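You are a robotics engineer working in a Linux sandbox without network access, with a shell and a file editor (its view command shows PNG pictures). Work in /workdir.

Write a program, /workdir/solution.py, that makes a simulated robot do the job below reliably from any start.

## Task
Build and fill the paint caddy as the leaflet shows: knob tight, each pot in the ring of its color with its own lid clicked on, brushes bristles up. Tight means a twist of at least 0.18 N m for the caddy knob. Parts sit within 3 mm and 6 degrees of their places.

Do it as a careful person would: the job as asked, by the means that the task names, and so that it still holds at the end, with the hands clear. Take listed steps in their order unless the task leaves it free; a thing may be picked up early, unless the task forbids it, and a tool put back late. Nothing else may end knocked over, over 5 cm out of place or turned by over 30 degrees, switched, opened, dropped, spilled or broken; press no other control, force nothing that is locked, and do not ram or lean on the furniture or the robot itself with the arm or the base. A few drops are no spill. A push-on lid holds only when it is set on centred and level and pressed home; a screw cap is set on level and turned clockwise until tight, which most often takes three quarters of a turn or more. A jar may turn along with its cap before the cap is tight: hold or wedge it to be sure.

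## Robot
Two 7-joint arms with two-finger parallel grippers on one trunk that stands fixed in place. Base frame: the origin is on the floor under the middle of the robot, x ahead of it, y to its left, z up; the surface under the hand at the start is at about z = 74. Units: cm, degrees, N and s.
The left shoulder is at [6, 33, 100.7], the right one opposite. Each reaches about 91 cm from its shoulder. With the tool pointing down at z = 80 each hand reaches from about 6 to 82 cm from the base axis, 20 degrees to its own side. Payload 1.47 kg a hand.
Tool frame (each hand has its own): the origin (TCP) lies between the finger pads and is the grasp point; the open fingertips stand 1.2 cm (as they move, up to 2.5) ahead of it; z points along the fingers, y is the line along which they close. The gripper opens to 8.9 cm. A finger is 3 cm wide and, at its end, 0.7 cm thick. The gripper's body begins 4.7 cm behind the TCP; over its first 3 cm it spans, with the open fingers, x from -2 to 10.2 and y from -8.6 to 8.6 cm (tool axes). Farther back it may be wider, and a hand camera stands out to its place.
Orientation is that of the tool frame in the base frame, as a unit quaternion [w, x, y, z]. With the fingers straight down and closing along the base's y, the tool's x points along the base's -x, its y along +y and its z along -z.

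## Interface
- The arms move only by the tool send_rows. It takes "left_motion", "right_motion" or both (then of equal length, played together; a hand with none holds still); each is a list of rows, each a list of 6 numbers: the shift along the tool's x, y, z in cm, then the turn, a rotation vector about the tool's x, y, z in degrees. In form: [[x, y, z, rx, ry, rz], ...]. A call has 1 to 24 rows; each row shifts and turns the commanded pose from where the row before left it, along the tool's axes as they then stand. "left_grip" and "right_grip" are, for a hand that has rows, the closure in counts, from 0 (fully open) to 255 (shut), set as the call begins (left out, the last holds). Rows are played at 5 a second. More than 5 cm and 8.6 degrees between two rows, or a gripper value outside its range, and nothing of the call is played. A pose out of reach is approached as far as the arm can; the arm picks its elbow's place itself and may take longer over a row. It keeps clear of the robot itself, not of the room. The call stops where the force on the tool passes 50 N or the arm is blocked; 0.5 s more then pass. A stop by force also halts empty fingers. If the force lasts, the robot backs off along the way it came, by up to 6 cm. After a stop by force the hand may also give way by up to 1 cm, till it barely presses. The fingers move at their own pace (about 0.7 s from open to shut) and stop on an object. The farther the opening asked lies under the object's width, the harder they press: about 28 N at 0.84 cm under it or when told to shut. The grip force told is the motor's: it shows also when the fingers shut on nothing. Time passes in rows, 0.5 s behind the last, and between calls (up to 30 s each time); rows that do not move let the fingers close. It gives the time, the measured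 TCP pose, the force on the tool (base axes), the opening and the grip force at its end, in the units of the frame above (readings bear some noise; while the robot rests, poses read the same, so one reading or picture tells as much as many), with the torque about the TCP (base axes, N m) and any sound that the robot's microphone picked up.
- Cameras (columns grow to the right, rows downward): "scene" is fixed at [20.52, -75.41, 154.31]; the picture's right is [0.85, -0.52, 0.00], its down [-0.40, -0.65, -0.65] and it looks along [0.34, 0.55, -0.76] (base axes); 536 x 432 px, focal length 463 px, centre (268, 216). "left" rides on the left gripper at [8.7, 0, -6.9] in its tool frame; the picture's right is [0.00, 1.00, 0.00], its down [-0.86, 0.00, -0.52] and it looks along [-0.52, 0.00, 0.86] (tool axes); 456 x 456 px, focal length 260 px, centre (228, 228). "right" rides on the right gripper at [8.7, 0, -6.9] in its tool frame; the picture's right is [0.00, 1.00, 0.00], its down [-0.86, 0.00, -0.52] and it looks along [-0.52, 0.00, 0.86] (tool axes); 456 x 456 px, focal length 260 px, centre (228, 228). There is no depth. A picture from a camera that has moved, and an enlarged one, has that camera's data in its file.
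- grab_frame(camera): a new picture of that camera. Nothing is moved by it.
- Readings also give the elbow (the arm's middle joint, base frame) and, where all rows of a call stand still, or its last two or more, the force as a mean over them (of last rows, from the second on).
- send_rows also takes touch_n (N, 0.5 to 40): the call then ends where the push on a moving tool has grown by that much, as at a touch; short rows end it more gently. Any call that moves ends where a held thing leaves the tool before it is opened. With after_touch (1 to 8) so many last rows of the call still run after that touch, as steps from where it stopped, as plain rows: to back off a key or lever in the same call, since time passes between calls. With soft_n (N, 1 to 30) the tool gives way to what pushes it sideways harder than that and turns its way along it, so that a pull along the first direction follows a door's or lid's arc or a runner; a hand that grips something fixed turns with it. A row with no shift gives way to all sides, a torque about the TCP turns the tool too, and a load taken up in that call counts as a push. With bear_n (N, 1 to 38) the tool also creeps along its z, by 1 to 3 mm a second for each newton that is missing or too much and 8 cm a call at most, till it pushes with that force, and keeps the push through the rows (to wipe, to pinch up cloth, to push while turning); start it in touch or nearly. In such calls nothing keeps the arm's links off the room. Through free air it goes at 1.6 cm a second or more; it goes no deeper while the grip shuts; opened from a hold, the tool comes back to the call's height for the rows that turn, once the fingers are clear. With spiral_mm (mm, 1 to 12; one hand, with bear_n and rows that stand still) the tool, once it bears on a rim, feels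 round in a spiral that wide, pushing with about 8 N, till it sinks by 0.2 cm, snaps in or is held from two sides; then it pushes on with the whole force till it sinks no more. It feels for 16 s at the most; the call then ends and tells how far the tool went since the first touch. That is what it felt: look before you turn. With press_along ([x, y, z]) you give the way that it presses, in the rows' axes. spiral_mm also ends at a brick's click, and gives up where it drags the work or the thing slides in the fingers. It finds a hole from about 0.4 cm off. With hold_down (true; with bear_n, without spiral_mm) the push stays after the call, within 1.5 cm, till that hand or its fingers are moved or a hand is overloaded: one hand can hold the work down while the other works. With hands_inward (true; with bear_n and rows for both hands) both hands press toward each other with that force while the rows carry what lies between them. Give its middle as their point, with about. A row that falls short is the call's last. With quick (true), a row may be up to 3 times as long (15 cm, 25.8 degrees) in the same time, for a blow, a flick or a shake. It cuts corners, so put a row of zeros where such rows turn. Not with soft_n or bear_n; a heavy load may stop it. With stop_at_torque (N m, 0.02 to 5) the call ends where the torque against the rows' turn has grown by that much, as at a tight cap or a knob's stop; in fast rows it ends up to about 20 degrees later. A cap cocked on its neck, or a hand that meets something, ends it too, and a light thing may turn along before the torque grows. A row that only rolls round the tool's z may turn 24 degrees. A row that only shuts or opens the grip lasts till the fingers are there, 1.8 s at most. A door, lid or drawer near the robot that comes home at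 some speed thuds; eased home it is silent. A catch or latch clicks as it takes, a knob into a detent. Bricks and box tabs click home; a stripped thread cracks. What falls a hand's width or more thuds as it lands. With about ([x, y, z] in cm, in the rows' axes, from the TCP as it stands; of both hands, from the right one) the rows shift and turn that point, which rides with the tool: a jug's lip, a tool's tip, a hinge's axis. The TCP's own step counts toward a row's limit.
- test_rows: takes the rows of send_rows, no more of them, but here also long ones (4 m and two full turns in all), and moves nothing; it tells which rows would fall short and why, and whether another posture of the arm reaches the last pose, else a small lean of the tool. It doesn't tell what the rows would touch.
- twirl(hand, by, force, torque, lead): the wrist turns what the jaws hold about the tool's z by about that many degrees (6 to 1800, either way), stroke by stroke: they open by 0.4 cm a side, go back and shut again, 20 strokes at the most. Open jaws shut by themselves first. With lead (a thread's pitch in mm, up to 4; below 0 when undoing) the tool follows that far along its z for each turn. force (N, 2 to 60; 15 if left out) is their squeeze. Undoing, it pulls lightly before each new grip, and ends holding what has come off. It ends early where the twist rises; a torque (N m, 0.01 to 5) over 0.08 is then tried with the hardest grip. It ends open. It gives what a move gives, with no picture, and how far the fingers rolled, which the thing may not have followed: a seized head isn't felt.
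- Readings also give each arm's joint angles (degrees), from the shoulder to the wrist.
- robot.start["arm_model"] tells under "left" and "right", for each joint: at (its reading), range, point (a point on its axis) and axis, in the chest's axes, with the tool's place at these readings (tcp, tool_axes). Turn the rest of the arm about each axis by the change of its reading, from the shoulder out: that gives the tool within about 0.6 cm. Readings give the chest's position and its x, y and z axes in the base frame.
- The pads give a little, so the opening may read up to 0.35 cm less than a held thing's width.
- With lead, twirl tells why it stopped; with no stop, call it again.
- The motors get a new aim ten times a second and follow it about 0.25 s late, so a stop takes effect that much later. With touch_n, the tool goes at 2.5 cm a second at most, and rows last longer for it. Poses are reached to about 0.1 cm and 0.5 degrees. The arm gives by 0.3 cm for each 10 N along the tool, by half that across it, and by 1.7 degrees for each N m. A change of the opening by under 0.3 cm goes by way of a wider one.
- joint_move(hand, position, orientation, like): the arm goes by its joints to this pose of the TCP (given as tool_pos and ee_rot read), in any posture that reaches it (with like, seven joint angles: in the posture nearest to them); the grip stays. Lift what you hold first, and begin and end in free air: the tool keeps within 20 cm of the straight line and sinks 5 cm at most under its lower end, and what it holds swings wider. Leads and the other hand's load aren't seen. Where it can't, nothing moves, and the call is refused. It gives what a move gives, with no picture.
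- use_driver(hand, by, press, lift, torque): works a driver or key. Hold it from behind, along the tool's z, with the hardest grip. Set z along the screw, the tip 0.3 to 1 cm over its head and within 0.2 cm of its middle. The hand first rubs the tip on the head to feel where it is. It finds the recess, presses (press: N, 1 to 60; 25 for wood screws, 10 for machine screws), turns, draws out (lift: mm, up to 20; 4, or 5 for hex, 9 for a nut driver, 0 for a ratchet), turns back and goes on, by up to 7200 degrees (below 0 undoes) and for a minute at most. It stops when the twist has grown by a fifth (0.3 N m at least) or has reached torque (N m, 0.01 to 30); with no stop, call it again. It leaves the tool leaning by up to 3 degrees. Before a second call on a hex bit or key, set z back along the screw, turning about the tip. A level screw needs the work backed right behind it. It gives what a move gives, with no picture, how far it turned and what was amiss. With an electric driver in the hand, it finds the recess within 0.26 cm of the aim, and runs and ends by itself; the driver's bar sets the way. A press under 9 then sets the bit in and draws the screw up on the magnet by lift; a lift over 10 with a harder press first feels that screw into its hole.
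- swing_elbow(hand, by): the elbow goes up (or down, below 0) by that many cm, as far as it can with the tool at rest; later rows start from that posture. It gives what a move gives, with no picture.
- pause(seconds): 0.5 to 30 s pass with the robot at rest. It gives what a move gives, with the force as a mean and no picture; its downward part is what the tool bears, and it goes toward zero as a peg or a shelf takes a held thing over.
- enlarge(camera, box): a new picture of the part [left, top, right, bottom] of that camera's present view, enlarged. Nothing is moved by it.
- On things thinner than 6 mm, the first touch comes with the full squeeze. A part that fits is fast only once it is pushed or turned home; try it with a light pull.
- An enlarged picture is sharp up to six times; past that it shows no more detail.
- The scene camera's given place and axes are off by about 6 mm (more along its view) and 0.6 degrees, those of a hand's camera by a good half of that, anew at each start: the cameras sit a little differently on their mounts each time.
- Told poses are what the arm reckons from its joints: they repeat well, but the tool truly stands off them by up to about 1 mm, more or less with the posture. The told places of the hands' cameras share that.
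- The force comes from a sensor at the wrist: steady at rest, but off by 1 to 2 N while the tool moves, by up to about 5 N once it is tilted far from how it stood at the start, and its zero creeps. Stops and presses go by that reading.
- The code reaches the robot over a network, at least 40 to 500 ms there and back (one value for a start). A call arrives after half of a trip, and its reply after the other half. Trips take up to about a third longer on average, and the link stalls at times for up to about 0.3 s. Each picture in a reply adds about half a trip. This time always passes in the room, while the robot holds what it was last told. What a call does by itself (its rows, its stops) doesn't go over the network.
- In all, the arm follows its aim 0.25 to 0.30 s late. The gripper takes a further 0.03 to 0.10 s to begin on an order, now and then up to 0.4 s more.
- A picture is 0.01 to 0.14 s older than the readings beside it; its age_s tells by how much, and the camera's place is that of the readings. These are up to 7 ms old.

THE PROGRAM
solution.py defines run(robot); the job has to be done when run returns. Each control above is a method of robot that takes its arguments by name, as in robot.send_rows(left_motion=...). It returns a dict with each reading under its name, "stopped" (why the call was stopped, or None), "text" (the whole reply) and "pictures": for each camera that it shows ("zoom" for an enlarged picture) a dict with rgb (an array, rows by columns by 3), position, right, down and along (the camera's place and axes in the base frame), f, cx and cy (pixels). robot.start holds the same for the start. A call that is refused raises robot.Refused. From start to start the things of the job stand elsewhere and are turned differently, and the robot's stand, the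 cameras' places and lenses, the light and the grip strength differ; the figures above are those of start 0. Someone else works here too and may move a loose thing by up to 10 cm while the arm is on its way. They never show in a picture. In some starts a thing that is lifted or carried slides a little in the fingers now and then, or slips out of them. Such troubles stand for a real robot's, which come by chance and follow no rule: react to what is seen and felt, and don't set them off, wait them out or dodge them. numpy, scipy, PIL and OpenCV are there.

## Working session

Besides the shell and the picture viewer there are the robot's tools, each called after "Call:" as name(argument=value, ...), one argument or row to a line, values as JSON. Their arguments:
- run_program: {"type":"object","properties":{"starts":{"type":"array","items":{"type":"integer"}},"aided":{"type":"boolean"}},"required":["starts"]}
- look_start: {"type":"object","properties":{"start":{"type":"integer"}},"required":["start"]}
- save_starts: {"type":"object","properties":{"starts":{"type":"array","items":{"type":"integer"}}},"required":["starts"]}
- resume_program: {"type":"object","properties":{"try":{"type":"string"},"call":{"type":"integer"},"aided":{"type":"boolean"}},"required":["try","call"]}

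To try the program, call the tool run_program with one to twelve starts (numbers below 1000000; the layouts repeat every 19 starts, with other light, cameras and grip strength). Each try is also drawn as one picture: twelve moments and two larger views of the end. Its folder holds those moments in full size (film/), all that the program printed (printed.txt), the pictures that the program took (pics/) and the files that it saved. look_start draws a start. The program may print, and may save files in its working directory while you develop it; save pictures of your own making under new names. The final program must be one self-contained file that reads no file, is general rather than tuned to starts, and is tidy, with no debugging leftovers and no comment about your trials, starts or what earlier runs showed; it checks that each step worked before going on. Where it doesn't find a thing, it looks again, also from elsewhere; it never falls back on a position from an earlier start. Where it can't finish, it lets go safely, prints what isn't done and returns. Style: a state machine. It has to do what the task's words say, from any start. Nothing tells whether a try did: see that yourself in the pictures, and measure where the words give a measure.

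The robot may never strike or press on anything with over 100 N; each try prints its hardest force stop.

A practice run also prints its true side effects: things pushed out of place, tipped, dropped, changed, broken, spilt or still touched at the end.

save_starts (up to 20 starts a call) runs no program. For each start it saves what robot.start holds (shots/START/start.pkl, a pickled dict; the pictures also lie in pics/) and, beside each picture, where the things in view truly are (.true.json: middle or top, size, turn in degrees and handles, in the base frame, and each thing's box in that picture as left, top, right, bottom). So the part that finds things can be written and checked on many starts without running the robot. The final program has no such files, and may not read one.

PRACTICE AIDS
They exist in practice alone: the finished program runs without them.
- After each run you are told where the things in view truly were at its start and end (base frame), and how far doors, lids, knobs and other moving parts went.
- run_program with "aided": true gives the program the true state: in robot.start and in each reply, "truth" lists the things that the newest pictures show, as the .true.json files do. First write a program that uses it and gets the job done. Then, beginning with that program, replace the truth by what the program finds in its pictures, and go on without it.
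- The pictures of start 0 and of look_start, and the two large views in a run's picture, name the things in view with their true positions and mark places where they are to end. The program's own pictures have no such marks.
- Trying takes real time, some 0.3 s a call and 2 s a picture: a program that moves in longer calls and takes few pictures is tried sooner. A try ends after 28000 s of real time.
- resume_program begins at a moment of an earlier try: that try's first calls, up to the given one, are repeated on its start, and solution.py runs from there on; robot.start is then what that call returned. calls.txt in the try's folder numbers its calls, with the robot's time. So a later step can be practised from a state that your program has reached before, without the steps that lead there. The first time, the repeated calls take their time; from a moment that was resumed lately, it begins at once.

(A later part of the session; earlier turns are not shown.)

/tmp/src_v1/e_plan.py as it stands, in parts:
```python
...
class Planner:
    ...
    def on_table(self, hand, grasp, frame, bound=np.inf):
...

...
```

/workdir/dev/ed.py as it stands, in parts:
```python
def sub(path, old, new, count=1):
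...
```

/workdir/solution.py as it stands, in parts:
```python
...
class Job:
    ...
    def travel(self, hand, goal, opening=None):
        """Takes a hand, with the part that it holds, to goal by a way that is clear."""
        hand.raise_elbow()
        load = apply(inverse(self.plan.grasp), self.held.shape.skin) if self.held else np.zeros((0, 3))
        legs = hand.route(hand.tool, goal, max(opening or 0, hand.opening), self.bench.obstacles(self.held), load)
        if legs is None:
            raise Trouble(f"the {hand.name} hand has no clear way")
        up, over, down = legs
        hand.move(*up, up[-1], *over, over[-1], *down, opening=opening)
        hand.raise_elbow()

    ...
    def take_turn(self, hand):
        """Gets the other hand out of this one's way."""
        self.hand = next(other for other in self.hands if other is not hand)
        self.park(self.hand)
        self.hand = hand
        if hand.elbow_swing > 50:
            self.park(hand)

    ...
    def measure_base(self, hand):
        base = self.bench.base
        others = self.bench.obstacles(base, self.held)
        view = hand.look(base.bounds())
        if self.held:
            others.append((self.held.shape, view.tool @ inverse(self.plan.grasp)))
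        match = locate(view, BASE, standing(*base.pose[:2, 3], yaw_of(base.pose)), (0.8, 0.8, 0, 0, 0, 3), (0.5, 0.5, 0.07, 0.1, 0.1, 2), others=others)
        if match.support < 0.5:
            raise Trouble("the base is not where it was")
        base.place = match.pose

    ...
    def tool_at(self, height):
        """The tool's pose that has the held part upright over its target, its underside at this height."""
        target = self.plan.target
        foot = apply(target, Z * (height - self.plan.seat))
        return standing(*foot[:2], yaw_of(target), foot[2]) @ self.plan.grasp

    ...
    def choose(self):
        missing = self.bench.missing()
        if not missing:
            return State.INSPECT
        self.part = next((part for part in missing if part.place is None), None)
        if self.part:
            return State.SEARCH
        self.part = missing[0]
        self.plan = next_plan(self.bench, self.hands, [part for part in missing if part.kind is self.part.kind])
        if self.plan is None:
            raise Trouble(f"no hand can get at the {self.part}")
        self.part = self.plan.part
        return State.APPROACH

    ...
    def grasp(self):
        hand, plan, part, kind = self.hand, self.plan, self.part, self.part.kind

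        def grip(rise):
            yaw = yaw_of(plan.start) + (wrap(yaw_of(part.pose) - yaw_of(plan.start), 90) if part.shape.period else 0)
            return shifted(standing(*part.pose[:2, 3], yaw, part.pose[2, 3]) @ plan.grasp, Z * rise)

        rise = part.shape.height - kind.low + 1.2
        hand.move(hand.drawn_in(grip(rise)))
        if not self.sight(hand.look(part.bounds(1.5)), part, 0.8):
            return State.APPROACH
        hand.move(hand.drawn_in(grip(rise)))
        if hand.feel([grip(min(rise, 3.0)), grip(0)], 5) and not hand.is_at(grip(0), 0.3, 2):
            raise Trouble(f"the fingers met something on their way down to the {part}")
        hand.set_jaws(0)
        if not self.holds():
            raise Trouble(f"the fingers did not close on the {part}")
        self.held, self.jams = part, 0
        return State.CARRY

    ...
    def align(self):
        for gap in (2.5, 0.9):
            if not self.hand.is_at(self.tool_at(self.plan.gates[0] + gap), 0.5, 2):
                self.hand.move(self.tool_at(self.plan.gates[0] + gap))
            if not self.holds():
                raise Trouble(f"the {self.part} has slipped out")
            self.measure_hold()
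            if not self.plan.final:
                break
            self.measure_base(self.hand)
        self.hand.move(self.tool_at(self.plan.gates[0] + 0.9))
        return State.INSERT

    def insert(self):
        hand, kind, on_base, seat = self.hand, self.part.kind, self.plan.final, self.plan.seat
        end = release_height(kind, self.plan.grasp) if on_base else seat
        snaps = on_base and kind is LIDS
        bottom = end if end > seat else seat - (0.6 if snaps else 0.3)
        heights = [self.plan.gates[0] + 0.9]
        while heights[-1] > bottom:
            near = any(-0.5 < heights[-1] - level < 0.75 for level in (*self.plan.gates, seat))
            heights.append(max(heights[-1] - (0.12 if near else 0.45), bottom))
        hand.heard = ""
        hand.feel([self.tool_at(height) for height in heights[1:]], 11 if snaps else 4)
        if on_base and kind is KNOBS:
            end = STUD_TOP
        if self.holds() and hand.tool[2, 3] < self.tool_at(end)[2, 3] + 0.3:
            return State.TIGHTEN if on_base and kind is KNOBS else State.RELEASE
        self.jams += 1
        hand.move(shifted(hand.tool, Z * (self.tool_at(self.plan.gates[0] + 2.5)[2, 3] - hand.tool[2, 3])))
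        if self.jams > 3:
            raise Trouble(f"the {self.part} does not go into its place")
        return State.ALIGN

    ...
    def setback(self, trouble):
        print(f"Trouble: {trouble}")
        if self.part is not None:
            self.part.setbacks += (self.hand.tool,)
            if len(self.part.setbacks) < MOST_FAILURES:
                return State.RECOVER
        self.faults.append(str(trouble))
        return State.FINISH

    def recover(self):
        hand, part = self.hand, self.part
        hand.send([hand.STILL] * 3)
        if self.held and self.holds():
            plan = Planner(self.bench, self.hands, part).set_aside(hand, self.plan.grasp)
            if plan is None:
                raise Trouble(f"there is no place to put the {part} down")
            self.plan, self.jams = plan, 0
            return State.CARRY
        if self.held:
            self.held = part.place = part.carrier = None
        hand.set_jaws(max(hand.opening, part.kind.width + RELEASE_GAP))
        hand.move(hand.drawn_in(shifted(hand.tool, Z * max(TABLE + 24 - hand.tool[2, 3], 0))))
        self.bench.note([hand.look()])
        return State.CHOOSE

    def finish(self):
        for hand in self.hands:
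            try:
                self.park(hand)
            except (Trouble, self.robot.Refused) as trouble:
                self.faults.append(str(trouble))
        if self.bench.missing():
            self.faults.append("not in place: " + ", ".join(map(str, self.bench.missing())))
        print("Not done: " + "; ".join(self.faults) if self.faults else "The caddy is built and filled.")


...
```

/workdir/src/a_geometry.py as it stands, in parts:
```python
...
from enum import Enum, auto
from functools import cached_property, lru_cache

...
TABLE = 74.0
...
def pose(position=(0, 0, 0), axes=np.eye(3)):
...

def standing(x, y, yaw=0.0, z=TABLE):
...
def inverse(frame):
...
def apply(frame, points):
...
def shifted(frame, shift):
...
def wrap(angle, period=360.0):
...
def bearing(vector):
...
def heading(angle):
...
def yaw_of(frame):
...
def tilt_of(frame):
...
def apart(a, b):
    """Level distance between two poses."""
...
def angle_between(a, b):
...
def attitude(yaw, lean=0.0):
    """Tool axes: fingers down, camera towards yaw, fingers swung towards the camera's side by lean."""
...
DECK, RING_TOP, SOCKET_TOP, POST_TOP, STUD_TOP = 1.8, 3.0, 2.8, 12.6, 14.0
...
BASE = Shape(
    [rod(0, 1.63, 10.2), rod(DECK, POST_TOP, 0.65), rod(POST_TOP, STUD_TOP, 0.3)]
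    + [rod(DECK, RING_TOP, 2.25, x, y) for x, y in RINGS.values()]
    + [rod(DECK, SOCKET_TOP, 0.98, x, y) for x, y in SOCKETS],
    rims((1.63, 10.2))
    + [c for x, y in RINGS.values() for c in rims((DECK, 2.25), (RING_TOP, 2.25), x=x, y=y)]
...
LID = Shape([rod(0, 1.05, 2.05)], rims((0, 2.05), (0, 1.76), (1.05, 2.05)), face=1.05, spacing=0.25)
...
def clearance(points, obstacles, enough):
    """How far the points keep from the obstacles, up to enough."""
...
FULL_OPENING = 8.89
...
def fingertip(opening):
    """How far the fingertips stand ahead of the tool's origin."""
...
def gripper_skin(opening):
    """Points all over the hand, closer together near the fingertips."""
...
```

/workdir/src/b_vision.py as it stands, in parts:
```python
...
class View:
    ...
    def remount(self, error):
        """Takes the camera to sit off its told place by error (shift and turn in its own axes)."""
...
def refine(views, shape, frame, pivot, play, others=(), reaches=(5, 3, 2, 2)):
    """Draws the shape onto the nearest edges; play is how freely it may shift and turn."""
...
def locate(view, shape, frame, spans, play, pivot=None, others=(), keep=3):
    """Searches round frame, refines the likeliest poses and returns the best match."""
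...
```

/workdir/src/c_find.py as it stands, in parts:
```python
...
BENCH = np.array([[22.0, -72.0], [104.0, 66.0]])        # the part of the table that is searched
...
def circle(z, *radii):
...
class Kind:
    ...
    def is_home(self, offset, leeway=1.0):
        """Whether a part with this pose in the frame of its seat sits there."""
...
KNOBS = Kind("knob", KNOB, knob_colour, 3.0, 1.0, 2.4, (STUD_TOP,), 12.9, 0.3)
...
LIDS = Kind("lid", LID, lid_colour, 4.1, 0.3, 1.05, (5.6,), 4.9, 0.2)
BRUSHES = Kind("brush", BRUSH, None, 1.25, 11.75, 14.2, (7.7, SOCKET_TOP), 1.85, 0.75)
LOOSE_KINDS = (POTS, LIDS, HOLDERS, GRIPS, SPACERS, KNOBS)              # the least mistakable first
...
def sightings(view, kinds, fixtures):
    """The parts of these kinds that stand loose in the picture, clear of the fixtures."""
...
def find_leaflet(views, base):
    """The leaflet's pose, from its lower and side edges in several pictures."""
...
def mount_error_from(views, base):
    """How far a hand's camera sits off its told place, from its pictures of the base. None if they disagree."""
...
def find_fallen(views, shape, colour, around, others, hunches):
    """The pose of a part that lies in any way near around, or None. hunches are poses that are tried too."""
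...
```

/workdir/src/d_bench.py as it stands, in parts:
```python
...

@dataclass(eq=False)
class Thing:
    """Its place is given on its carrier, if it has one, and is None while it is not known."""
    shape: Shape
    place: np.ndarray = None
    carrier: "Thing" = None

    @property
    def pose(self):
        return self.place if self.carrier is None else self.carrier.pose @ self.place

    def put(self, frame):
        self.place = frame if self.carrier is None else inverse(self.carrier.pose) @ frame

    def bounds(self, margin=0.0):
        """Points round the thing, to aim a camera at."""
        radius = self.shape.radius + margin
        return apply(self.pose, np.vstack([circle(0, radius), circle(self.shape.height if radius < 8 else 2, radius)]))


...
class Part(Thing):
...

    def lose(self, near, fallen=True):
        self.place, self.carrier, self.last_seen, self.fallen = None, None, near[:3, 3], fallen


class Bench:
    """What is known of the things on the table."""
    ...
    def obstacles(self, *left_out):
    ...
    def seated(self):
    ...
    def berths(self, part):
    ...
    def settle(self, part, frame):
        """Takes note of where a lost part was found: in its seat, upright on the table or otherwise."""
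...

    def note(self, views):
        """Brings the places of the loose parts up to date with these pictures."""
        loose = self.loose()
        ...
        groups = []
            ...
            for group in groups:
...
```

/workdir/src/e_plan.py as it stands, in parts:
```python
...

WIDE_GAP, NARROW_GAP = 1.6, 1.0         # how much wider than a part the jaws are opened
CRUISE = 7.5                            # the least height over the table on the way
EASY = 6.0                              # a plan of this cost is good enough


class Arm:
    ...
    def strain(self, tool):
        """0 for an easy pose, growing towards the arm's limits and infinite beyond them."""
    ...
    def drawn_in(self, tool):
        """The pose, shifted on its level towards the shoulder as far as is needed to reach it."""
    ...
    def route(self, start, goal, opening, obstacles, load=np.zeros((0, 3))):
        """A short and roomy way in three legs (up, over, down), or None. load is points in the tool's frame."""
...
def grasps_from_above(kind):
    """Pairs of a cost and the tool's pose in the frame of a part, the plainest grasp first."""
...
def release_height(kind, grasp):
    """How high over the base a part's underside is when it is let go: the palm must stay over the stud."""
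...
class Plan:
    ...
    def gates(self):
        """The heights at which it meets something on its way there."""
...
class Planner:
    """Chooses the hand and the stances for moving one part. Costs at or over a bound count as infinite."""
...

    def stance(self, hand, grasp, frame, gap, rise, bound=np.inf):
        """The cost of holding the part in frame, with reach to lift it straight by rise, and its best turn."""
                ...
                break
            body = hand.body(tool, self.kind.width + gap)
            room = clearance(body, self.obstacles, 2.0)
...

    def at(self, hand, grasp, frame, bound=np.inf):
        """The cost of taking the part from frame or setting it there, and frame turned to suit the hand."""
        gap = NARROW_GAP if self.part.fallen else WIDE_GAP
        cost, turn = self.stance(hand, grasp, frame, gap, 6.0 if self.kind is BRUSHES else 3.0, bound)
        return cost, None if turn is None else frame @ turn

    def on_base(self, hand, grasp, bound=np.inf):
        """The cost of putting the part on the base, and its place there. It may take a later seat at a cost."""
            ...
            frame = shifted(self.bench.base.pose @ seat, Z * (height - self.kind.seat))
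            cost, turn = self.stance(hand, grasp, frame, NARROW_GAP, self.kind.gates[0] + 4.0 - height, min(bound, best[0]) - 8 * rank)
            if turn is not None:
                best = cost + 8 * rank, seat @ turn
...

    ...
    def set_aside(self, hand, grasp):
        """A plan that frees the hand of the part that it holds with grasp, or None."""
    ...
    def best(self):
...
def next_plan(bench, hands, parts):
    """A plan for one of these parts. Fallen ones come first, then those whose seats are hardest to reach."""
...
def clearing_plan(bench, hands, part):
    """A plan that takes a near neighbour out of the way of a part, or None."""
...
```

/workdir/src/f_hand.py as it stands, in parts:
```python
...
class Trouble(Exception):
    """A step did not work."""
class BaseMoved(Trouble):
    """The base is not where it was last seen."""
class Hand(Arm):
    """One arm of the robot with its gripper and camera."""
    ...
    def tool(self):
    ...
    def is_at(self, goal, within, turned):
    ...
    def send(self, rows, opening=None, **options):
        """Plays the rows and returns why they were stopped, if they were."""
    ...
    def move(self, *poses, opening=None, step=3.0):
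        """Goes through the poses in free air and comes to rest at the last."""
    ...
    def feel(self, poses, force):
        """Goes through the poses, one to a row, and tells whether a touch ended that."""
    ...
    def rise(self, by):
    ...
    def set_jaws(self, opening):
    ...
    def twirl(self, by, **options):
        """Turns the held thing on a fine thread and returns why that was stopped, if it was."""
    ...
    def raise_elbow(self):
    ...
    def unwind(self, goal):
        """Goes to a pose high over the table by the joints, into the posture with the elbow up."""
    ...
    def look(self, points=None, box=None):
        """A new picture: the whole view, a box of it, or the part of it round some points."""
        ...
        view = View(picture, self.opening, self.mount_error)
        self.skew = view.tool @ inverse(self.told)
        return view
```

```bash
cd /workdir && grep -h "twirl" runs/015_*/log.txt runs/016_*/log.txt | cut -c1-420 | head -20; grep -h "heard" runs/015_*/log.txt | sed 's/.*\[.heard/heard/' | sort | uniq -c | sort -rn | head; ls runs; cat dev/lib.py dev/stat.py dev/t4.py dev/t7.py dev/brief.sh
```

```text
 300.8    #138 twirl l 0 {'by': 1080, 'torque': 0.25, 'lead': 1.0} p [60.51, -6.3, 90.5] F [-0.1, -0.2, 0.3] M -0.01 o 4.41 ez 115.9 J [18, 51, 35, 59, -27, 78, -162]  ['fingers rolled: 1070.0', 'strokes: 7']
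 360.4    #139 twirl l 0 {'by': 1080, 'torque': 0.25, 'lead': 1.0} p [60.43, -6.26, 90.43] F [-0.2, -0.3, 0.3] M 0.0 o 4.41 ez 116.1 J [18, 50, 34, 60, -27, 78, -162]  ['fingers rolled: 900.0', 'strokes: 6']
 392.9    #140 twirl l 0 {'by': 1080, 'torque': 0.25, 'lead': 1.0} p [60.52, -6.33, 90.34] F [0.1, 0.0, 0.3] M -0.01 o 4.41 ez 116.67 J [31, 48, 8, 58, -7, 76, -14] the twist at the wrist rose to the torque asked for ['fingers rolled: 184.0', 'strokes: 4']
 545.5    #226 twirl r 0 {'by': 1080, 'torque': 0.25, 'lead': 1.0} p [61.99, -11.94, 90.53] F [-0.3, -0.2, -0.8] M 0.01 o 4.44 ez 123.92 J [36, 29, -19, 90, 9, 63, 162]  ['fingers rolled: 1070.0', 'strokes: 7']
 605.6    #227 twirl r 0 {'by': 1080, 'torque': 0.25, 'lead': 1.0} p [61.97, -11.96, 90.38] F [-0.6, -0.3, -0.5] M 0.0 o 4.44 ez 123.82 J [36, 30, -19, 89, 11, 64, 162]  ['fingers rolled: 900.0', 'strokes: 6']
 640.8    #228 twirl r 0 {'by': 1080, 'torque': 0.25, 'lead': 1.0} p [61.99, -11.94, 90.28] F [-0.1, 0.1, -1.0] M 0.01 o 4.4 ez 123.88 J [12, 29, 12, 89, -6, 63, -16] the twist at the wrist rose to the torque asked for ['fingers rolled: 227.0', 'strokes: 4']
 296.9    #139 twirl l 0 {'by': 1080, 'torque': 0.25, 'lead': 1.0} p [62.02, 3.02, 90.96] F [0.3, 0.1, -0.6] M 0.0 o 4.49 ez 120.3 J [4, 40, 35, 76, -22, 70, -160]  ['fingers rolled: 1070.0', 'strokes: 7']
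 357.8    #140 twirl l 0 {'by': 1080, 'torque': 0.25, 'lead': 1.0} p [62.04, 2.96, 90.77] F [0.3, 0.0, -0.8] M 0.0 o 4.49 ez 120.0 J [4, 41, 37, 76, -24, 71, -159]  ['fingers rolled: 900.0', 'strokes: 6']
 400.1    #141 twirl l 0 {'by': 1080, 'torque': 0.25, 'lead': 1.0} p [61.98, 3.02, 90.69] F [0.0, 0.1, -0.6] M 0.0 o 4.49 ez 121.41 J [22, 36, 9, 77, -6, 67, -6] the twist at the wrist rose to the torque asked for ['fingers rolled: 364.0', 'strokes: 5']
     18 heard: snap']
002_start12
003_start12
004_start12
005_start12
006_start12
007_start12
008_start12
009_start12
010_start0
010_start1
010_start2
010_start3
011_start10
011_start11
011_start13
011_start14
011_start15
011_start17
011_start4
011_start5
011_start6
011_start7
011_start8
011_start9
012_start12
013_start12
013_start4
014_start12
015_start19
015_start21
015_start25
015_start27
016_start27
import glob,pickle,json,sys,time,os
for _f in sorted(glob.glob('/workdir/src/[a-y]_*.py')): exec(compile(open(_f).read(),_f,'exec'))
np.set_printoptions(precision=2,suppress=True,linewidth=200)
def logviews(run,err=None):
    out={}
    for d in pickle.load(open(f'/workdir/runs/{run}/log.pkl','rb')):
        if d['cam']=='scene': continue
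        out[d['name']]=View(d,d['st'][d['cam']+'_opening'],np.zeros(6) if err is None else np.array(err[d['cam']]))
        out[d['name']].hand=d['cam']
    return out
def truth(s):
    T={};n=0;seen=set()
    for f in glob.glob(f'/workdir/shots/{s%19}/pics/*.true.json'):
        for t in json.load(open(f))['things']:
            k=t['name']
            if k=='chubby brush':
                if tuple(t['centre']) in seen: continue
                seen.add(tuple(t['centre'])); k=f'brush {n}'; n+=1
            T[k]=standing(*t['centre'][:2],t['yaw'],t['foot_top_z'][0])
    return T
def overlay(v,items,k=1,others=(),mask=False):
    im=cv2.resize(v.rgb,None,fx=k,fy=k,interpolation=cv2.INTER_CUBIC).copy()
    if mask:
        m=cv2.resize(v.free,None,fx=k,fy=k,interpolation=cv2.INTER_NEAREST)<.5; im[m]=im[m]//2+np.array([60,0,60],np.uint8)
    for it in items:
        shape,fr=it[:2]
        P,_,_=edges_of(v,shape,fr,others)
        if not len(P): continue
        for u in (v.project(P)+.5)*k-.5:
            c,r=int(round(u[0])),int(round(u[1]))
            if 0<=c<im.shape[1]-1 and 0<=r<im.shape[0]-1: im[r:r+(2 if k>1 else 1),c:c+(2 if k>1 else 1)]=(0,255,0)
        if len(it)>2:
            u=v.project(fr[:3,3])*k; cv2.putText(im,it[2],(int(u[0])+8,int(u[1])-10),0,.4,(255,255,0),1)
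    return im
def sheet(ims,out='/tmp/a.png',cols=4):
    ims=list(ims)
    while len(ims)%cols: ims.append(0*ims[0])
    cv2.imwrite(out,np.vstack([np.hstack(ims[i:i+cols]) for i in range(0,len(ims),cols)])[:,:,::-1])
class Run:
    def __init__(s,name):
        s.name=name; s.d=pickle.load(open(f'/workdir/runs/{name}/log.pkl','rb'))
        s.files=sorted((f for f in glob.glob(f'/workdir/runs/{name}/pics/*.png') if 'scene' not in f and '/000_' not in f),key=lambda f:int(os.path.basename(f).split('_')[0]))
        assert len(s.files)==len(s.d['views']),(len(s.files),len(s.d['views']))
    def view(s,n):
        f=s.files[sorted(s.d['views']).index(n)]; m=s.d['views'][n]; t=m['told']
        pic=dict(rgb=cv2.imread(f)[:,:,::-1],f=m['f'],cx=m['centre'][0]+.5,cy=m['centre'][1]+.5,position=t[:3,3],right=t[:3,0],down=t[:3,1],along=t[:3,2])
        return View(pic,m['opening'],m['mount'])
    def fits(s,n): return [f for f in s.d['fits'] if f['n']==n]
    def show(s,n,k=1):
        v=s.view(n); im=overlay(v,[(globals()[f['shape']],f['pose']) for f in s.fits(n)[-1:]],k,[(globals()[a],b) for f in s.fits(n)[-1:] for a,b in f['others']])
        cv2.putText(im,str(n),(4,14),0,.5,(255,255,0),1); return im
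import re,sys,numpy as np
for run in sys.argv[1:]:
    L=open(f'/workdir/runs/{run}/log.txt').read().split('\n'); state=''; print('==',run); plans=[]; last=None
    for l in L:
        m=re.match(r'\s*([\d.]+) ([A-Z_]+) ?(.*)',l)
        if m and m[2]!='TROUBLE':
            if m[2]=='ALIGN' and state.startswith('INSERT'): print(m[1],'JAM',m[3])
            if m[2] in('SEARCH','PRESS','FIND_BASE','LOOK_FOR'): print(m[1],m[2],m[3])
            if m[2]=='CHOOSE' and state.startswith('APPROACH'): print(m[1],'REPLAN',m[3])
            state=m[2]+' '+m[3]
        t=l[:6]
        num=lambda s:np.array([float(x) for x in s.split()])
        if 'TROUBLE' in l: print(l[:110])
        if ' truth ' in l: print(l[:200])
        if 'Traceback' in l or 'Error' in l or 'REFUSED' in l: print(l[:200])
        m=re.search(r'hold: .*change \[(.*?)\] turn \[(.*?)\]',l)
        if m and (np.linalg.norm(num(m[1]))>.17 or np.linalg.norm(num(m[2]))>1.5): print(t,'SLIDE',state,num(m[1]),num(m[2]))
        m=re.search(r'plan (.*) (left|right) cost ([\d.]+) lean (-?\d+).* (base|table)',l)
        if m and (float(m[3])>5.5 or m[5]=='table'): print(t,'plan',m.groups())
        m=re.search(r'fit (\w+) pic#(\d+) s([\d.]+) v([\d.]+) .*shift \[(.*?)\] turn \[(.*?)\] tilt ([\d.]+)',l)
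        if m and not state.startswith('CALIB'):
            sh,tu=num(m[5]),num(m[6])
            if float(m[3])<.6 or state.startswith(('CHECK','INSPECT')) and (np.linalg.norm(sh)>.2 or np.linalg.norm(tu)>2) or m[1]=='BASE' and (np.linalg.norm(sh)>.35 or abs(tu[2])>.6): print(t,state,'fit',m[1],m[2],m[3],m[4],sh,tu)
        if 'twirl' in l: print(t,'twirl',re.sub(r'F \[.*J \[.*?\]','',l[l.index(' p ['):])[:150])
        m=re.search(r"heard: ([^']*)",l)
        if m and m[1]!='snap': print(t,state,'heard',m[1])
        m=re.search(r'J \[(.*?)\]',l)
        if m and abs(int(m[1].split(',')[2]))>45 and last!=state: print(t,state,'J',m[1]); last=state
    print('snaps',sum('heard: snap' in l for l in L),'swings',sum(' swing ' in l for l in L),'joint moves',sum(' joint ' in l for l in L))
exec(open('/workdir/dev/lib.py').read())
L={}
for r in sorted(glob.glob('/workdir/runs/01[01]_start*')):
    t0=time.time()
    s=int(r.split('start')[1]); D=logviews(os.path.basename(r)); T=truth(s); vs=list(D.values())
    B=Bench(); q=lambda m:m.support*m.seen
    B.base.place=on_table(max(filter(None,map(find_base,vs)),key=q).pose)
    B.rack.place=on_table(max(filter(None,map(find_rack,vs)),key=q).pose)
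    B.leaflet.place=find_leaflet([v for n,v in D.items() if n[-2:] in('1a','1b','2a','2b')],B.base.pose)
    B.note(vs)
    print(s,round(time.time()-t0),'missing',[str(p) for p in B.parts if p.place is None])
    L[s]=dict(base=B.base.place,rack=B.rack.place,leaflet=B.leaflet.place,parts=[p.place for p in B.parts])
pickle.dump(L,open('/workdir/dev/layouts.pkl','wb'))
exec(open('/workdir/dev/lib.py').read())
L=pickle.load(open('/workdir/dev/layouts.pkl','rb'))
arms=[Arm(1),Arm(-1)]
def lean_of(g): return round(bearing((-g[2,2],g[0,2])))
for s in map(int,sys.argv[1:]):
    d=L[s]; B=Bench(); B.base.place,B.rack.place,B.leaflet.place=d['base'],d['rack'],d['leaflet']
    for p,f in zip(B.parts,d['parts']): p.place=f
    t0=time.time(); out=[]
    while B.missing():
        kind=B.missing()[0].kind; cands=[p for p in B.missing() if p.kind is kind]
        pl=next_plan(B,arms,cands)
        if not pl:
            p=cands[0]
            out.append(f'\n    !!{p} at {p.pose[:2,3].round()}\n'); p.place,p.carrier=B.seat(p),B.base; continue
        p=pl.part
        goal=shifted(pl.target,Z*((kind.gates[0]-kind.seat)*pl.final+2.5))@pl.grasp
        O=B.obstacles(p)
        r=pl.hand.route(pl.start@pl.grasp,goal,kind.width,O,apply(inverse(pl.grasp),p.shape.skin))
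        c1=clearance(pl.hand.body(pl.start@pl.grasp,kind.width+PICK_GAP),O,2); c2=clearance(pl.hand.body(shifted(pl.target,Z*(release_height(kind,pl.grasp)-kind.seat)*pl.final)@pl.grasp,kind.width+RELEASE_GAP),O,2)
        if pl.cost>5 or not r or min(c1,c2)<.45: out.append(f"{p.colour[0]+kind.name[0]}{'LR'[pl.hand.side<0]}{lean_of(pl.grasp)}{'' if pl.carrier else '>'}:{pl.cost:.1f}({c1:.1f},{c2:.1f})"+(f"/{r[0][-1][2,3]-pl.grasp[2,3]-TABLE:.0f}" if r else '/NOROUTE'))
        p.place,p.carrier=pl.place,pl.carrier
    print(s,B.base.pose[:2,3].round(),round(time.time()-t0),'s',' '.join(out),flush=True)
#!/bin/sh
# compact view of a log between two patterns / line numbers
sed 's/ M [-0-9.]* o / o /; s/ez [0-9.]* J \[[^]]*\]//; s/send_ //; s/the force on the tool changed by as much as was asked.*commanded pose now[^[]*/TOUCH /' "$1" | cut -c1-${W:-170}grep: runs/016_*/log.txt: No such file or directory
```

```bash
cd /workdir && grep -h "twirl" runs/016_*/calls.txt | cut -c1-600 | head; cat runs/016_*/printed.txt | cut -c1-900 | head -40; python3 -c "
from PIL import Image; import glob
import collections
print(collections.Counter((f.split('_')[-1],Image.open(f).size) for f in glob.glob('runs/015_start19/pics/*.png')))"
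```

```text
139 296.9 s twirl
140 357.8 s twirl
141 400.1 s twirl
142 413.2 s twirl
144 424.3 s twirl
146 433.1 s twirl
148 447.9 s twirl
0.3 the twist at the wrist rose to the torque asked for ['time_s: 413.2', 'fingers rolled: 22.0', 'strokes: 2', 'stopped: the twist at the wrist rose to the torque asked for'] [('caddy base', -90.0, [74.0, 88.0])]
0.36 the twist at the wrist rose to the torque asked for ['time_s: 424.3', 'fingers rolled: 2.0', 'strokes: 2', 'stopped: the twist at the wrist rose to the torque asked for'] [('caddy base', -90.0, [74.0, 88.0])]
0.44 None ['time_s: 433.1', 'fingers rolled: 90.0', 'strokes: 2'] [('caddy base', -90.0, [74.0, 88.0])]
0.55 None ['time_s: 447.9', 'fingers rolled: 90.0', 'strokes: 2'] [('caddy base', -90.0, [74.0, 88.0])]
Counter({('zoom.png', (456, 456)): 160, ('right.png', (456, 456)): 16, ('left.png', (456, 456)): 12, ('scene.png', (536, 432)): 1})
```

```bash
cd /workdir && cat > src/g_job.py <<'EOF'


# ------------------------------------------------------------------------------------- the job

class State(Enum):
    SURVEY = auto()         # look over the table
    CALIBRATE = auto()      # find how the hand cameras sit, then the parts
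    CHOOSE = auto()         # plan the leaflet's next step
    SEARCH = auto()         # look for a part whose place is not known
    FIND_BASE = auto()      # look for the base after it was moved
    APPROACH = auto()       # go over the part and see that it is still there
    GRASP = auto()
    UNSCREW = auto()        # take off a knob that did not go on properly
    CARRY = auto()
    ALIGN = auto()          # measure the held part and its seat, and line them up
    INSERT = auto()
    TIGHTEN = auto()
    RELEASE = auto()
    CHECK = auto()          # see that the part sits in its place
    PRESS = auto()          # push home a lid that did not click
    INSPECT = auto()        # look at the finished caddy from three sides
    RECOVER = auto()        # free the hand after a step that did not work
    FINISH = auto()


# x, y and yaw of the left hand as it looks over the table; the right hand's are mirrored
STATIONS = ((45, 31, 0), (68, 31, 0), (56, 9, 0))
MORE_STATIONS = ((36, 14, 0), (52, 46, 0), (66, 16, -35), (62, 40, 40))
TILES = [np.array([x, y, TABLE]) for x in (42, 66) for y in (-42, -16, 10, 36)]
HIGH = 21.0                             # a height over the table that clears the caddy and the brushes
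KNOB_TURNS = ((1800, 0.25), (900, 0.25), (900, 0.25), (900, 0.2))       # angles and torques (N m) to try
NUDGES = (0.0, 0.0, 0.18, -0.18)        # how far a part is set off its seat at each try
MOST_SETBACKS, MOST_SETBACKS_A_PART, MOST_STEPS = 30, 7, 900


class Job:
    def __init__(self, robot):
        self.robot, self.bench = robot, Bench()
        self.hands = [Hand(robot, "left"), Hand(robot, "right")]
        self.survey_views = {hand: [] for hand in self.hands}
        self.hand, self.plan, self.part, self.holding = self.hands[0], None, None, False
        self.retries = self.setbacks = self.inspections = 0
        self.faults = []

    def run(self, state=State.SURVEY):
        for _ in range(MOST_STEPS):
            try:
                state = getattr(self, state.name.lower())()
            except (Trouble, self.robot.Refused) as trouble:
                state = self.setback(trouble)
            if state is State.FINISH:
                break
        self.finish()

    def retry(self, state, trouble):
        """Goes back to a state, unless that has been done too often in a row."""
        self.retries += 1
        if self.retries >= len(NUDGES):
            raise Trouble(trouble)
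        return state

    def setback(self, trouble):
        print(f"Trouble: {trouble}")
        self.setbacks, self.retries = self.setbacks + 1, 0
        if self.part:
            self.part.setbacks += (self.hand.tool,)
        if self.setbacks > MOST_SETBACKS or self.part and len(self.part.setbacks) > MOST_SETBACKS_A_PART:
            self.faults.append(str(trouble))
            return State.FINISH
        return State.FIND_BASE if isinstance(trouble, BaseMoved) else State.RECOVER

    # ---- moving

    def load(self):
        """Points on the held part, in the tool's frame."""
        return apply(inverse(self.plan.grasp), self.part.shape.skin) if self.holding else np.zeros((0, 3))

    def at_level(self, tool, level, opening):
        """The pose, raised or lowered till the lowest point of the hand and its load is at level."""
        lowest = apply(tool, np.vstack([gripper_skin(round(opening, 1)), self.load()]))[:, 2].min()
        return self.hand.drawn_in(shifted(tool, Z * (level - lowest)))

    def rise_to(self, level):
        goal = self.at_level(self.hand.tool, level, self.hand.opening)
        if goal[2, 3] > self.hand.tool[2, 3]:
            self.hand.move(goal)

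    def travel(self, goal, opening=None):
        """Takes the hand, with the part that it holds, to goal by a way that is clear."""
        hand = self.hand
        hand.raise_elbow()
        legs = hand.route(hand.tool, goal, max(opening or 0, hand.opening), self.bench.obstacles(), self.load())
        if legs is None:
            raise Trouble(f"the {hand.name} hand has no clear way")
        up, over, down = legs
        hand.move(*up, up[-1], *over, over[-1], *down, opening=opening)
        hand.raise_elbow()

    def park(self, hand):
        self.hand = hand
        if not hand.is_at(hand.home, 3, 15):
            self.travel(hand.home)
        if hand.elbow_swing > 35:
            hand.unwind(hand.home)

    def take_turn(self, hand):
        """Gets the other hand out of this one's way."""
        self.park(next(other for other in self.hands if other is not hand))
        self.hand = hand
        if hand.elbow_swing > 50:
            self.park(hand)

    def views_round(self, centre, radius):
        """Goes to three sides of a point on the table, and yields a picture from each."""
        hand, centre = self.hand, np.array([*centre[:2], TABLE])
        for roll, lean in ((-110, 0), (0, 20), (110, 0)):
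            axes = attitude(bearing(centre - hand.shoulder) + roll * hand.side, lean)
            for level in TABLE + HIGH + np.arange(0, 13, 4):
                goal = self.at_level(pose(centre - 6 * axes[:, 2], axes), level, hand.opening)
                body = np.vstack([hand.body(goal, FULL_OPENING), apply(goal, self.load())])
                if hand.strain(goal) < np.inf and clearance(body, self.bench.obstacles(), 2) > 1.5:
                    self.travel(goal, None if self.holding else FULL_OPENING)
                    yield hand.look(centre + np.vstack([circle(0, radius), circle(3, radius)]))
                    break

    def grip(self):
        """The tool's pose that grips the part where it is now, as nearly as can be in the planned way."""
        frames = [self.part.pose @ turn for turn in self.part.shape.symmetries]
        return min(frames, key=lambda frame: angle_between(frame, self.plan.start)) @ self.plan.grasp

    def tool_at(self, height):
        """The tool's pose that has the held part upright over its target, its underside at this height."""
        target = self.plan.target
        foot = apply(target, Z * (height - self.plan.seat))
        return standing(*foot[:2], yaw_of(target), foot[2]) @ self.plan.grasp

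    # ---- measuring

    def holds(self):
        return self.hand.opening > 0.5 * self.part.kind.width

    def sight(self, view, span):
        """Measures where the part is, within span of where it was. It is lost if it is not there."""
        part = self.part
        turn = 12 if part.fallen else 9 * bool(part.shape.period)
        sway = 1.0 * (part.fallen or part.kind is BRUSHES)
        pivot = pose(apply(part.pose, Z * (part.shape.height / 2 if part.fallen else part.kind.high)))
        match = locate(view, part.shape, part.pose, (span, span, 0, 0, 0, turn), (0.5, 0.5, 0.07, sway, sway, turn / 3),
                       pivot, self.bench.obstacles(part))
        if match.support < 0.5 or match.seen < 0.3:
            part.lose(part.pose, part.fallen)
        elif part.fallen:
            self.bench.settle(part, match.pose)
        else:
            part.put(standing(*apply(match.pose, Z * part.kind.high)[:2], yaw_of(match.pose), part.pose[2, 3]))
        return part.place is not None

    def measure_base(self):
        base = self.bench.base
        view, others = self.hand.look(base.bounds()), self.bench.obstacles(base)
        if self.holding:
            others.append((self.part.shape, view.tool @ inverse(self.plan.grasp)))
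        match = locate(view, BASE, on_table(base.pose), (0.8, 0.8, 0, 0, 0, 3), (0.5, 0.5, 0.07, 0.1, 0.1, 2), others=others)
        if match.support < 0.5:
            raise BaseMoved("the base is not where it was")
        base.place = match.pose

    def measure_hold(self):
        """Measures how the held part lies between the fingers, and tells whether it was seen."""
        shape, kind, others = self.part.shape, self.part.kind, self.bench.obstacles()
        view = self.hand.look(Thing(shape, self.hand.tool @ inverse(self.plan.grasp)).bounds(0.7))
        frame = view.tool @ inverse(self.plan.grasp)
        pivot = view.tool @ pose(Z * (fingertip(kind.width) - 0.7))
        for shift, swing in ((0.6, 8), (1.6, 40)):
            match = locate(view, shape, frame, (shift, 0, shift, 0, swing, 0), (0.3, 0.1, 0.3, 0.3, 3, 0), pivot, others)
            if match.support > 0.55:
                if kind is not BRUSHES and angle_between(frame, match.pose) < 2.0:
                    level = pose(match.pose[:3, 3], frame[:3, :3])
                    match = refine([view], shape, level, pivot, (0.3, 0.1, 0.3, 0, 0, 0), others, (3, 2, 2))
                self.plan.grasp = inverse(match.pose) @ view.tool
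                return True
        return False

    def seat_match(self, views, part):
        """A part on the base laid over pictures, with its pose given in the frame of its seat."""
        pivot, others = part.pose @ pose(Z * part.shape.height / 2), self.bench.obstacles(part)
        play = (0.05, 0.05, 0.5, 2, 2, 2 * bool(part.shape.period))
        starts = [frame for view in views for frame in search(view, part.shape, part.pose, pivot, (0.2, 0.2, 0.8, 0, 0, 0), others, 3)]
        match = max((refine(views, part.shape, frame, pivot, play, others) for frame in starts), key=lambda m: m.support)
        return replace(match, pose=inverse(part.pose) @ match.pose)

    # ---- states: finding things

    def survey(self):
        for self.hand in self.hands:
            self.hand.rise(self.hand.home[2, 3] - self.hand.tool[2, 3])
            self.hand.unwind(self.hand.home)
        for stations in (STATIONS, MORE_STATIONS):
            for self.hand, views in self.survey_views.items():
                for x, y, yaw in stations:
                    self.hand.move(pose((x, BENCH[:, 1].mean() + y * self.hand.side, 109), attitude(yaw * self.hand.side, 20)))
                    views += self.hand.scan()
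                self.hand.move(self.hand.home)
            views = [view for views in self.survey_views.values() for view in views]
            found = [max(filter(None, map(find, views)), key=lambda match: match.support * match.seen, default=None)
                     for find in (find_base, find_rack)]
            if all(found):
                self.bench.base.place, self.bench.rack.place = (on_table(match.pose) for match in found)
                self.bench.leaflet.place = find_leaflet(views, self.bench.base.pose)
                return State.CALIBRATE
        self.faults.append("the base or the brush rack is not found")
        return State.FINISH

    def calibrate(self):
        base = self.bench.base
        for hand in self.hands:
            if not hand.calibrated:
                self.take_turn(hand)
                error = mount_error_from(list(self.views_round(base.pose[:3, 3], BASE.radius + 1.5)), base.pose)
                if error is None:
                    raise BaseMoved(f"the {hand.name} camera does not see the base where it was")
                hand.mount_error = error
                self.measure_base()
                hand.calibrated = True
            for view in self.survey_views[hand]:
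                view.remount(hand.mount_error)
        self.bench.note([view for views in self.survey_views.values() for view in views])
        return State.CHOOSE

    def search(self):
        part, bench = self.part, self.bench
        near = bench.base.pose[:3, 3] if part.last_seen is None else part.last_seen
        for centre in [near, *sorted(TILES, key=lambda tile: np.linalg.norm(tile - near))]:
            self.take_turn(min(self.hands, key=lambda hand: np.linalg.norm(hand.shoulder - centre) - 8 * (hand is self.hand)))
            views = []
            for view in self.views_round(centre, 16):
                views.append(view)
                bench.note([view])
                if part.place is not None:
                    return State.CHOOSE
            if len(views) > 1 and bench.retrieve(part, views, centre):
                return State.CHOOSE
        self.faults.append(f"the {part} is not found")
        return State.FINISH

    def find_base(self):
        base = self.bench.base
        self.rise_to(TABLE + HIGH)
        for centre in [base.pose[:3, 3], *sorted(TILES, key=lambda tile: apart(pose(tile), base.pose))[:3]]:
            for view in self.views_round(centre, BASE.radius + 11):
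                match = find_base(view, self.bench.seated())
                if match:
                    base.place = on_table(match.pose)
                    return State.CARRY if self.holding else State.CHOOSE
        raise Trouble("the base is not found")

    # ---- states: moving a part

    def choose(self):
        bench, missing = self.bench, self.bench.missing()
        if bench.base.place is None:
            return State.SURVEY
        if not all(hand.calibrated for hand in self.hands):
            return State.CALIBRATE
        if not missing:
            return State.INSPECT
        self.part = next((part for part in missing if part.place is None), missing[0])
        if self.part.place is None:
            return State.SEARCH
        self.plan = (next_plan(bench, self.hands, [part for part in missing if part.kind is self.part.kind])
                     or clearing_plan(bench, self.hands, self.part))
        if self.plan is None:
            self.part.lose(self.part.pose, self.part.fallen)
            raise Trouble(f"no hand can get at the {self.part}")
        self.part = self.plan.part
        return State.APPROACH

    def approach(self):
        part, planned = self.part, self.plan.start @ self.plan.grasp
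        self.take_turn(self.plan.hand)
        self.travel(self.at_level(planned, max(part.top, TABLE + CRUISE) + 1.5, part.gape), part.gape)
        view = self.hand.look()
        self.bench.note([view])
        if self.sight(view, 2.0):
            room = clearance(self.hand.body(self.grip(), part.gape), self.bench.obstacles(part), 1)
            if room > 0.1 and np.linalg.norm(self.grip()[:3, 3] - planned[:3, 3]) < 1 and angle_between(self.grip(), planned) < 12:
                return State.GRASP
        return self.retry(State.CHOOSE, f"the {part} is not where it was seen")

    def grasp(self):
        hand, part = self.hand, self.part
        hand.move(self.at_level(self.grip(), part.top + 1.2, hand.opening))
        if not self.sight(hand.look(part.bounds(1.5)), 0.8):
            return State.CHOOSE
        grip, opening, on_stud = self.grip(), hand.opening, apart(part.pose, self.bench.base.pose) < 0.5 and part.top > TABLE + STUD_TOP
        hand.move(self.at_level(grip, part.top + 1.2, opening))
        part.lose(part.pose, part.fallen)
        if hand.feel([shifted(grip, Z * min(hand.tool[2, 3] - grip[2, 3], 3.0)), grip], 5) and not hand.is_at(grip, 0.3, 2):
            raise Trouble(f"the fingers met something on their way down to the {part}")
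        hand.set_jaws(0)
        if abs(hand.opening - part.kind.width) > 0.4:
            hand.set_jaws(opening)
            raise Trouble(f"the fingers did not close on the {part}")
        self.holding, self.retries = True, 0
        return State.UNSCREW if part.kind is KNOBS and on_stud else State.CARRY

    def unscrew(self):
        for _ in range(3):
            self.hand.twirl(-1800)
            if self.hand.opening < KNOBS.width + 0.1:
                return State.CARRY
        self.holding = False
        raise Trouble("the knob does not come off")

    def carry(self):
        if self.plan.final:
            _, seat = Planner(self.bench, self.hands, self.part).on_base(self.hand, self.plan.grasp)
            if seat is None:
                raise Trouble(f"the {self.part} cannot be put in as it is held")
            self.plan.place = seat
        self.travel(self.tool_at(self.plan.gates[0] + 2.5))
        return State.ALIGN

    def align(self):
        hand, plan = self.hand, self.plan
        for gap in (2.5, 0.9) if plan.carrier else (2.5,):
            if not hand.is_at(self.tool_at(plan.gates[0] + gap), 0.5, 2):
                hand.move(self.tool_at(plan.gates[0] + gap))
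            before = plan.grasp
            if not self.holds() or not self.measure_hold() and plan.final:
                raise Trouble(f"the {self.part} is not seen in the hand")
            if angle_between(before, plan.grasp) > 5 or np.linalg.norm(before[:3, 3] - plan.grasp[:3, 3]) > 0.5:
                return self.retry(State.CARRY, f"the {self.part} keeps sliding in the fingers")
            if plan.final:
                self.measure_base()
        if plan.final and self.part.kind is KNOBS:
            slip = inverse(grasps_from_above(KNOBS)[0][1]) @ plan.grasp
            if np.hypot(*slip[:2, 3]) > 0.2 or abs(slip[2, 3]) > 0.5 or tilt_of(slip) > 3:
                raise Trouble("the knob sits askew in the fingers")
        return State.INSERT

    def insert(self):
        hand, plan, kind = self.hand, self.plan, self.part.kind
        snaps, screws = plan.final and kind is LIDS, plan.final and kind is KNOBS
        end = release_height(kind, plan.grasp) if plan.final else plan.seat
        bottom = end if end > plan.seat else plan.seat - (0.6 if snaps or not plan.carrier else 0.3)
        heights = [plan.gates[0] + 0.9]
        while heights[-1] > bottom:
            near = any(-0.5 < heights[-1] - level < 0.75 for level in (*plan.gates, plan.seat))
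            heights.append(max(heights[-1] - (0.12 if near else 0.45), bottom))
        nudge = NUDGES[self.retries] * heading(bearing(hand.tool[:3, 1]) + 90)
        way = [shifted(self.tool_at(height), nudge) for height in heights]
        hand.move(way[0])
        hand.heard = ""
        hand.feel(way[1:], 11 if snaps else 6 if kind.gates[0] == STUD_TOP and plan.final else 4)
        if not self.holds():
            raise Trouble(f"the {self.part} has slipped out")
        enough = STUD_TOP + 0.1 * (self.retries - 1) if screws else end + (0.3 if plan.carrier else 1.2)
        if hand.tool[2, 3] < self.tool_at(enough)[2, 3] or snaps and "snap" in hand.heard:
            self.part.fast = snaps and "snap" in hand.heard
            return State.TIGHTEN if screws else State.RELEASE
        self.rise_to(TABLE + plan.gates[0] + 2.5)
        return self.retry(State.ALIGN, f"the {self.part} does not go into its place")

    def tighten(self):
        self.holding = False
        self.part.lose(self.plan.target)
        for by, torque in KNOB_TURNS:
            stopped = self.hand.twirl(by, torque=torque)
            if stopped:
                self.part.fast = "torque asked" in stopped
                break
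        if not self.part.fast:
            raise Trouble("the knob does not get tight")
        return State.RELEASE

    def release(self):
        hand, part = self.hand, self.part
        if hand.opening < part.kind.width + NARROW_GAP:
            hand.set_jaws(part.kind.width + NARROW_GAP)
        part.place, part.carrier, part.fallen = self.plan.place, self.plan.carrier, False
        self.holding, self.retries = False, 0
        self.rise_to(max(part.top, TABLE + self.plan.gates[0]) + 2.0)
        return State.CHECK if self.plan.final else State.CHOOSE

    # ---- states: making sure

    def check(self):
        part = self.part
        self.measure_base()
        match = self.seat_match([self.hand.look(part.bounds(1.0))], part)
        if match.support > 0.4 and part.kind is LIDS and not part.fast and part.kind.is_home(match.pose * (1, 1, 1, (1, 1, 0, 1)), 1.5):
            return State.PRESS
        if match.support < 0.4 or not part.kind.is_home(match.pose):
            part.lose(part.pose)
            raise Trouble(f"the {part} is not seen in its place")
        return State.CHOOSE

    def press(self):
        hand, part = self.hand, self.part
        hand.set_jaws(0)
        tips = apply(hand.tool, gripper_skin(0.0))
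        on_lid = shifted(hand.tool, apply(part.pose, Z * LID.height) - tips[tips[:, 2] < tips[:, 2].min() + 0.1].mean(0))
        hand.move(shifted(on_lid, Z * 1.8))
        part.fast = hand.feel([shifted(on_lid, Z * gap) for gap in np.arange(1.7, -1.5, -0.12)], 25)
        hand.move(shifted(on_lid, Z * 2.5), opening=part.gape)
        return self.retry(State.CHECK, f"the {part} cannot be pressed home")

    def inspect(self):
        base = self.bench.base
        self.part, self.inspections = None, self.inspections + 1
        views = list(self.views_round(base.pose[:3, 3], BASE.radius + 1.5))
        match = refine(views, BASE, base.pose, pose(base.pose[:3, 3]), (0.5, 0.5, 0.07, 0.1, 0.1, 2), self.bench.obstacles(base))
        if match.support < 0.5:
            raise BaseMoved("the base is not where it was")
        base.place = match.pose
        matches = {part: self.seat_match(views, part) for part in self.bench.seated() if part.kind in (KNOBS, LIDS, BRUSHES)}
        amiss = [part for part, match in matches.items() if part.kind is not BRUSHES and not part.fast
                 or match.seen > 0.25 and (match.support < 0.35 or not part.kind.is_home(match.pose, 1.5))]
        for part in amiss:
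            part.lose(part.pose)
        return State.CHOOSE if amiss and self.inspections < 3 else State.FINISH

    def recover(self):
        hand, part = self.hand, self.part
        hand.send([hand.STILL] * 3)
        if self.holding and self.holds():
            plan = Planner(self.bench, self.hands, part).set_aside(hand, self.plan.grasp)
            if plan is None:
                raise Trouble(f"there is no place to put the {part} down")
            self.plan = plan
            return State.CARRY
        if self.holding:
            self.holding = False
            part.lose(hand.tool @ inverse(self.plan.grasp))
        self.rise_to(TABLE + HIGH)
        return State.CHOOSE

    def let_go(self):
        """Sets a part that is still held straight down."""
        hand = self.hand
        if self.holding:
            hand.feel([shifted(hand.tool, -Z * depth) for depth in np.arange(0.3, hand.tool[2, 3] - TABLE, 0.3)], 5)
            hand.set_jaws(self.part.gape)
            self.holding = False
            self.rise_to(TABLE + HIGH)

    def finish(self):
        for step in (self.let_go, *(partial(self.park, hand) for hand in sorted(self.hands, key=lambda hand: hand is not self.hand))):
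            try:
                step()
            except (Trouble, self.robot.Refused) as trouble:
                self.faults.append(str(trouble))
        if self.bench.missing():
            self.faults.append("not in place: " + ", ".join(map(str, self.bench.missing())))
        print("Not done: " + "; ".join(self.faults) if self.faults else "The caddy is built and filled.")


def run(robot):
    Job(robot).run()
EOF
python3 - <<'EOF'
exec(open('/workdir/dev/ed.py').read())
sub('src/a_geometry.py','import cached_property, lru_cache','import cached_property, lru_cache, partial')
sub('src/f_hand.py','''        self.skew = view.tool @ inverse(self.told)
        return view
''','''        self.skew = view.tool @ inverse(self.told)
        return view

    def scan(self):
        """The whole view, and its far corners enlarged."""
        size = self.lens["rgb"].shape[0]
        side = int(0.61 * size)
        return [self.look(), self.look(box=[0, 0, side, side]), self.look(box=[size - side, 0, size, side])]
''')
sub('src/d_bench.py','''    def put(self, frame):''','''    @property
    def top(self):
        return apply(self.pose, self.shape.skin)[:, 2].max()

    def put(self, frame):''')
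sub('src/d_bench.py','''    def lose(self, near, fallen=True):''','''    @property
    def gape(self):
        """How wide the jaws are opened to take it."""
        return self.kind.width + (NARROW_GAP if self.fallen else WIDE_GAP)

    def lose(self, near, fallen=True):''')
sub('src/d_bench.py','''@dataclass(eq=False)
class Thing:''','''WIDE_GAP, NARROW_GAP = 1.6, 1.0         # how much wider than a part the jaws are opened


@dataclass(eq=False)
class Thing:''')
sub('src/e_plan.py','''WIDE_GAP, NARROW_GAP = 1.6, 1.0         # how much wider than a part the jaws are opened
''','')
sub('src/e_plan.py','''    def stance(self, hand, grasp, frame, gap, rise, bound=np.inf):''','''    def stance(self, hand, grasp, frame, opening, rise, bound=np.inf):''')
sub('src/e_plan.py','hand.body(tool, self.kind.width + gap)','hand.body(tool, opening)')
sub('src/e_plan.py','''        gap = NARROW_GAP if self.part.fallen else WIDE_GAP
        cost, turn = self.stance(hand, grasp, frame, gap, 6.0''','''        cost, turn = self.stance(hand, grasp, frame, self.part.gape, 6.0''')
sub('src/e_plan.py','''            cost, turn = self.stance(hand, grasp, frame, NARROW_GAP, self.kind.gates[0] + 4.0 - height, min(bound, best[0]) - 8 * rank)
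''','''            cost, turn = self.stance(hand, grasp, frame, self.kind.width + NARROW_GAP, self.kind.gates[0] + 4.0 - height,
                                     min(bound, best[0]) - 8 * rank)
''')
sub('src/d_bench.py','''    def note(self, views):''','''    def retrieve(self, part, views, around):
        """Looks for a lost part in pictures from several sides, and tells whether it was found."""
        rack = max(filter(None, map(find_rack, views)), key=lambda match: match.support, default=None)
        if rack:
            self.rack.place = standing(*rack.pose[:2, 3], yaw_of(self.rack.pose) + wrap(yaw_of(rack.pose) - yaw_of(self.rack.pose), 180))
        hunches = [shifted(carrier.pose @ place, Z * rise) for carrier, place in self.berths(part) for rise in np.arange(0, 10, 0.4)]
        if part.kind in LOOSE_KINDS:
            hunches += [sighting.pose for view in views for sighting in sightings(view, [part.kind], self.obstacles())]
        frame = find_fallen(views, part.shape, part.colour, around, self.obstacles(), hunches)
        if frame is not None:
            self.settle(part, frame)
        return frame is not None

    def note(self, views):''')
sub('src/g_job.py','''        if match.support > 0.4 and part.kind is LIDS and not part.fast and part.kind.is_home(match.pose * (1, 1, 1, (1, 1, 0, 1)), 1.5):
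            return State.PRESS
''','''        if match.support > 0.4 and part.kind is LIDS and not part.fast and LIDS.is_home(shifted(match.pose, -Z * match.pose[2, 3]), 1.5):
            return State.PRESS
''')
EOF
dev/build.sh
```

```text
1861 solution.py
```

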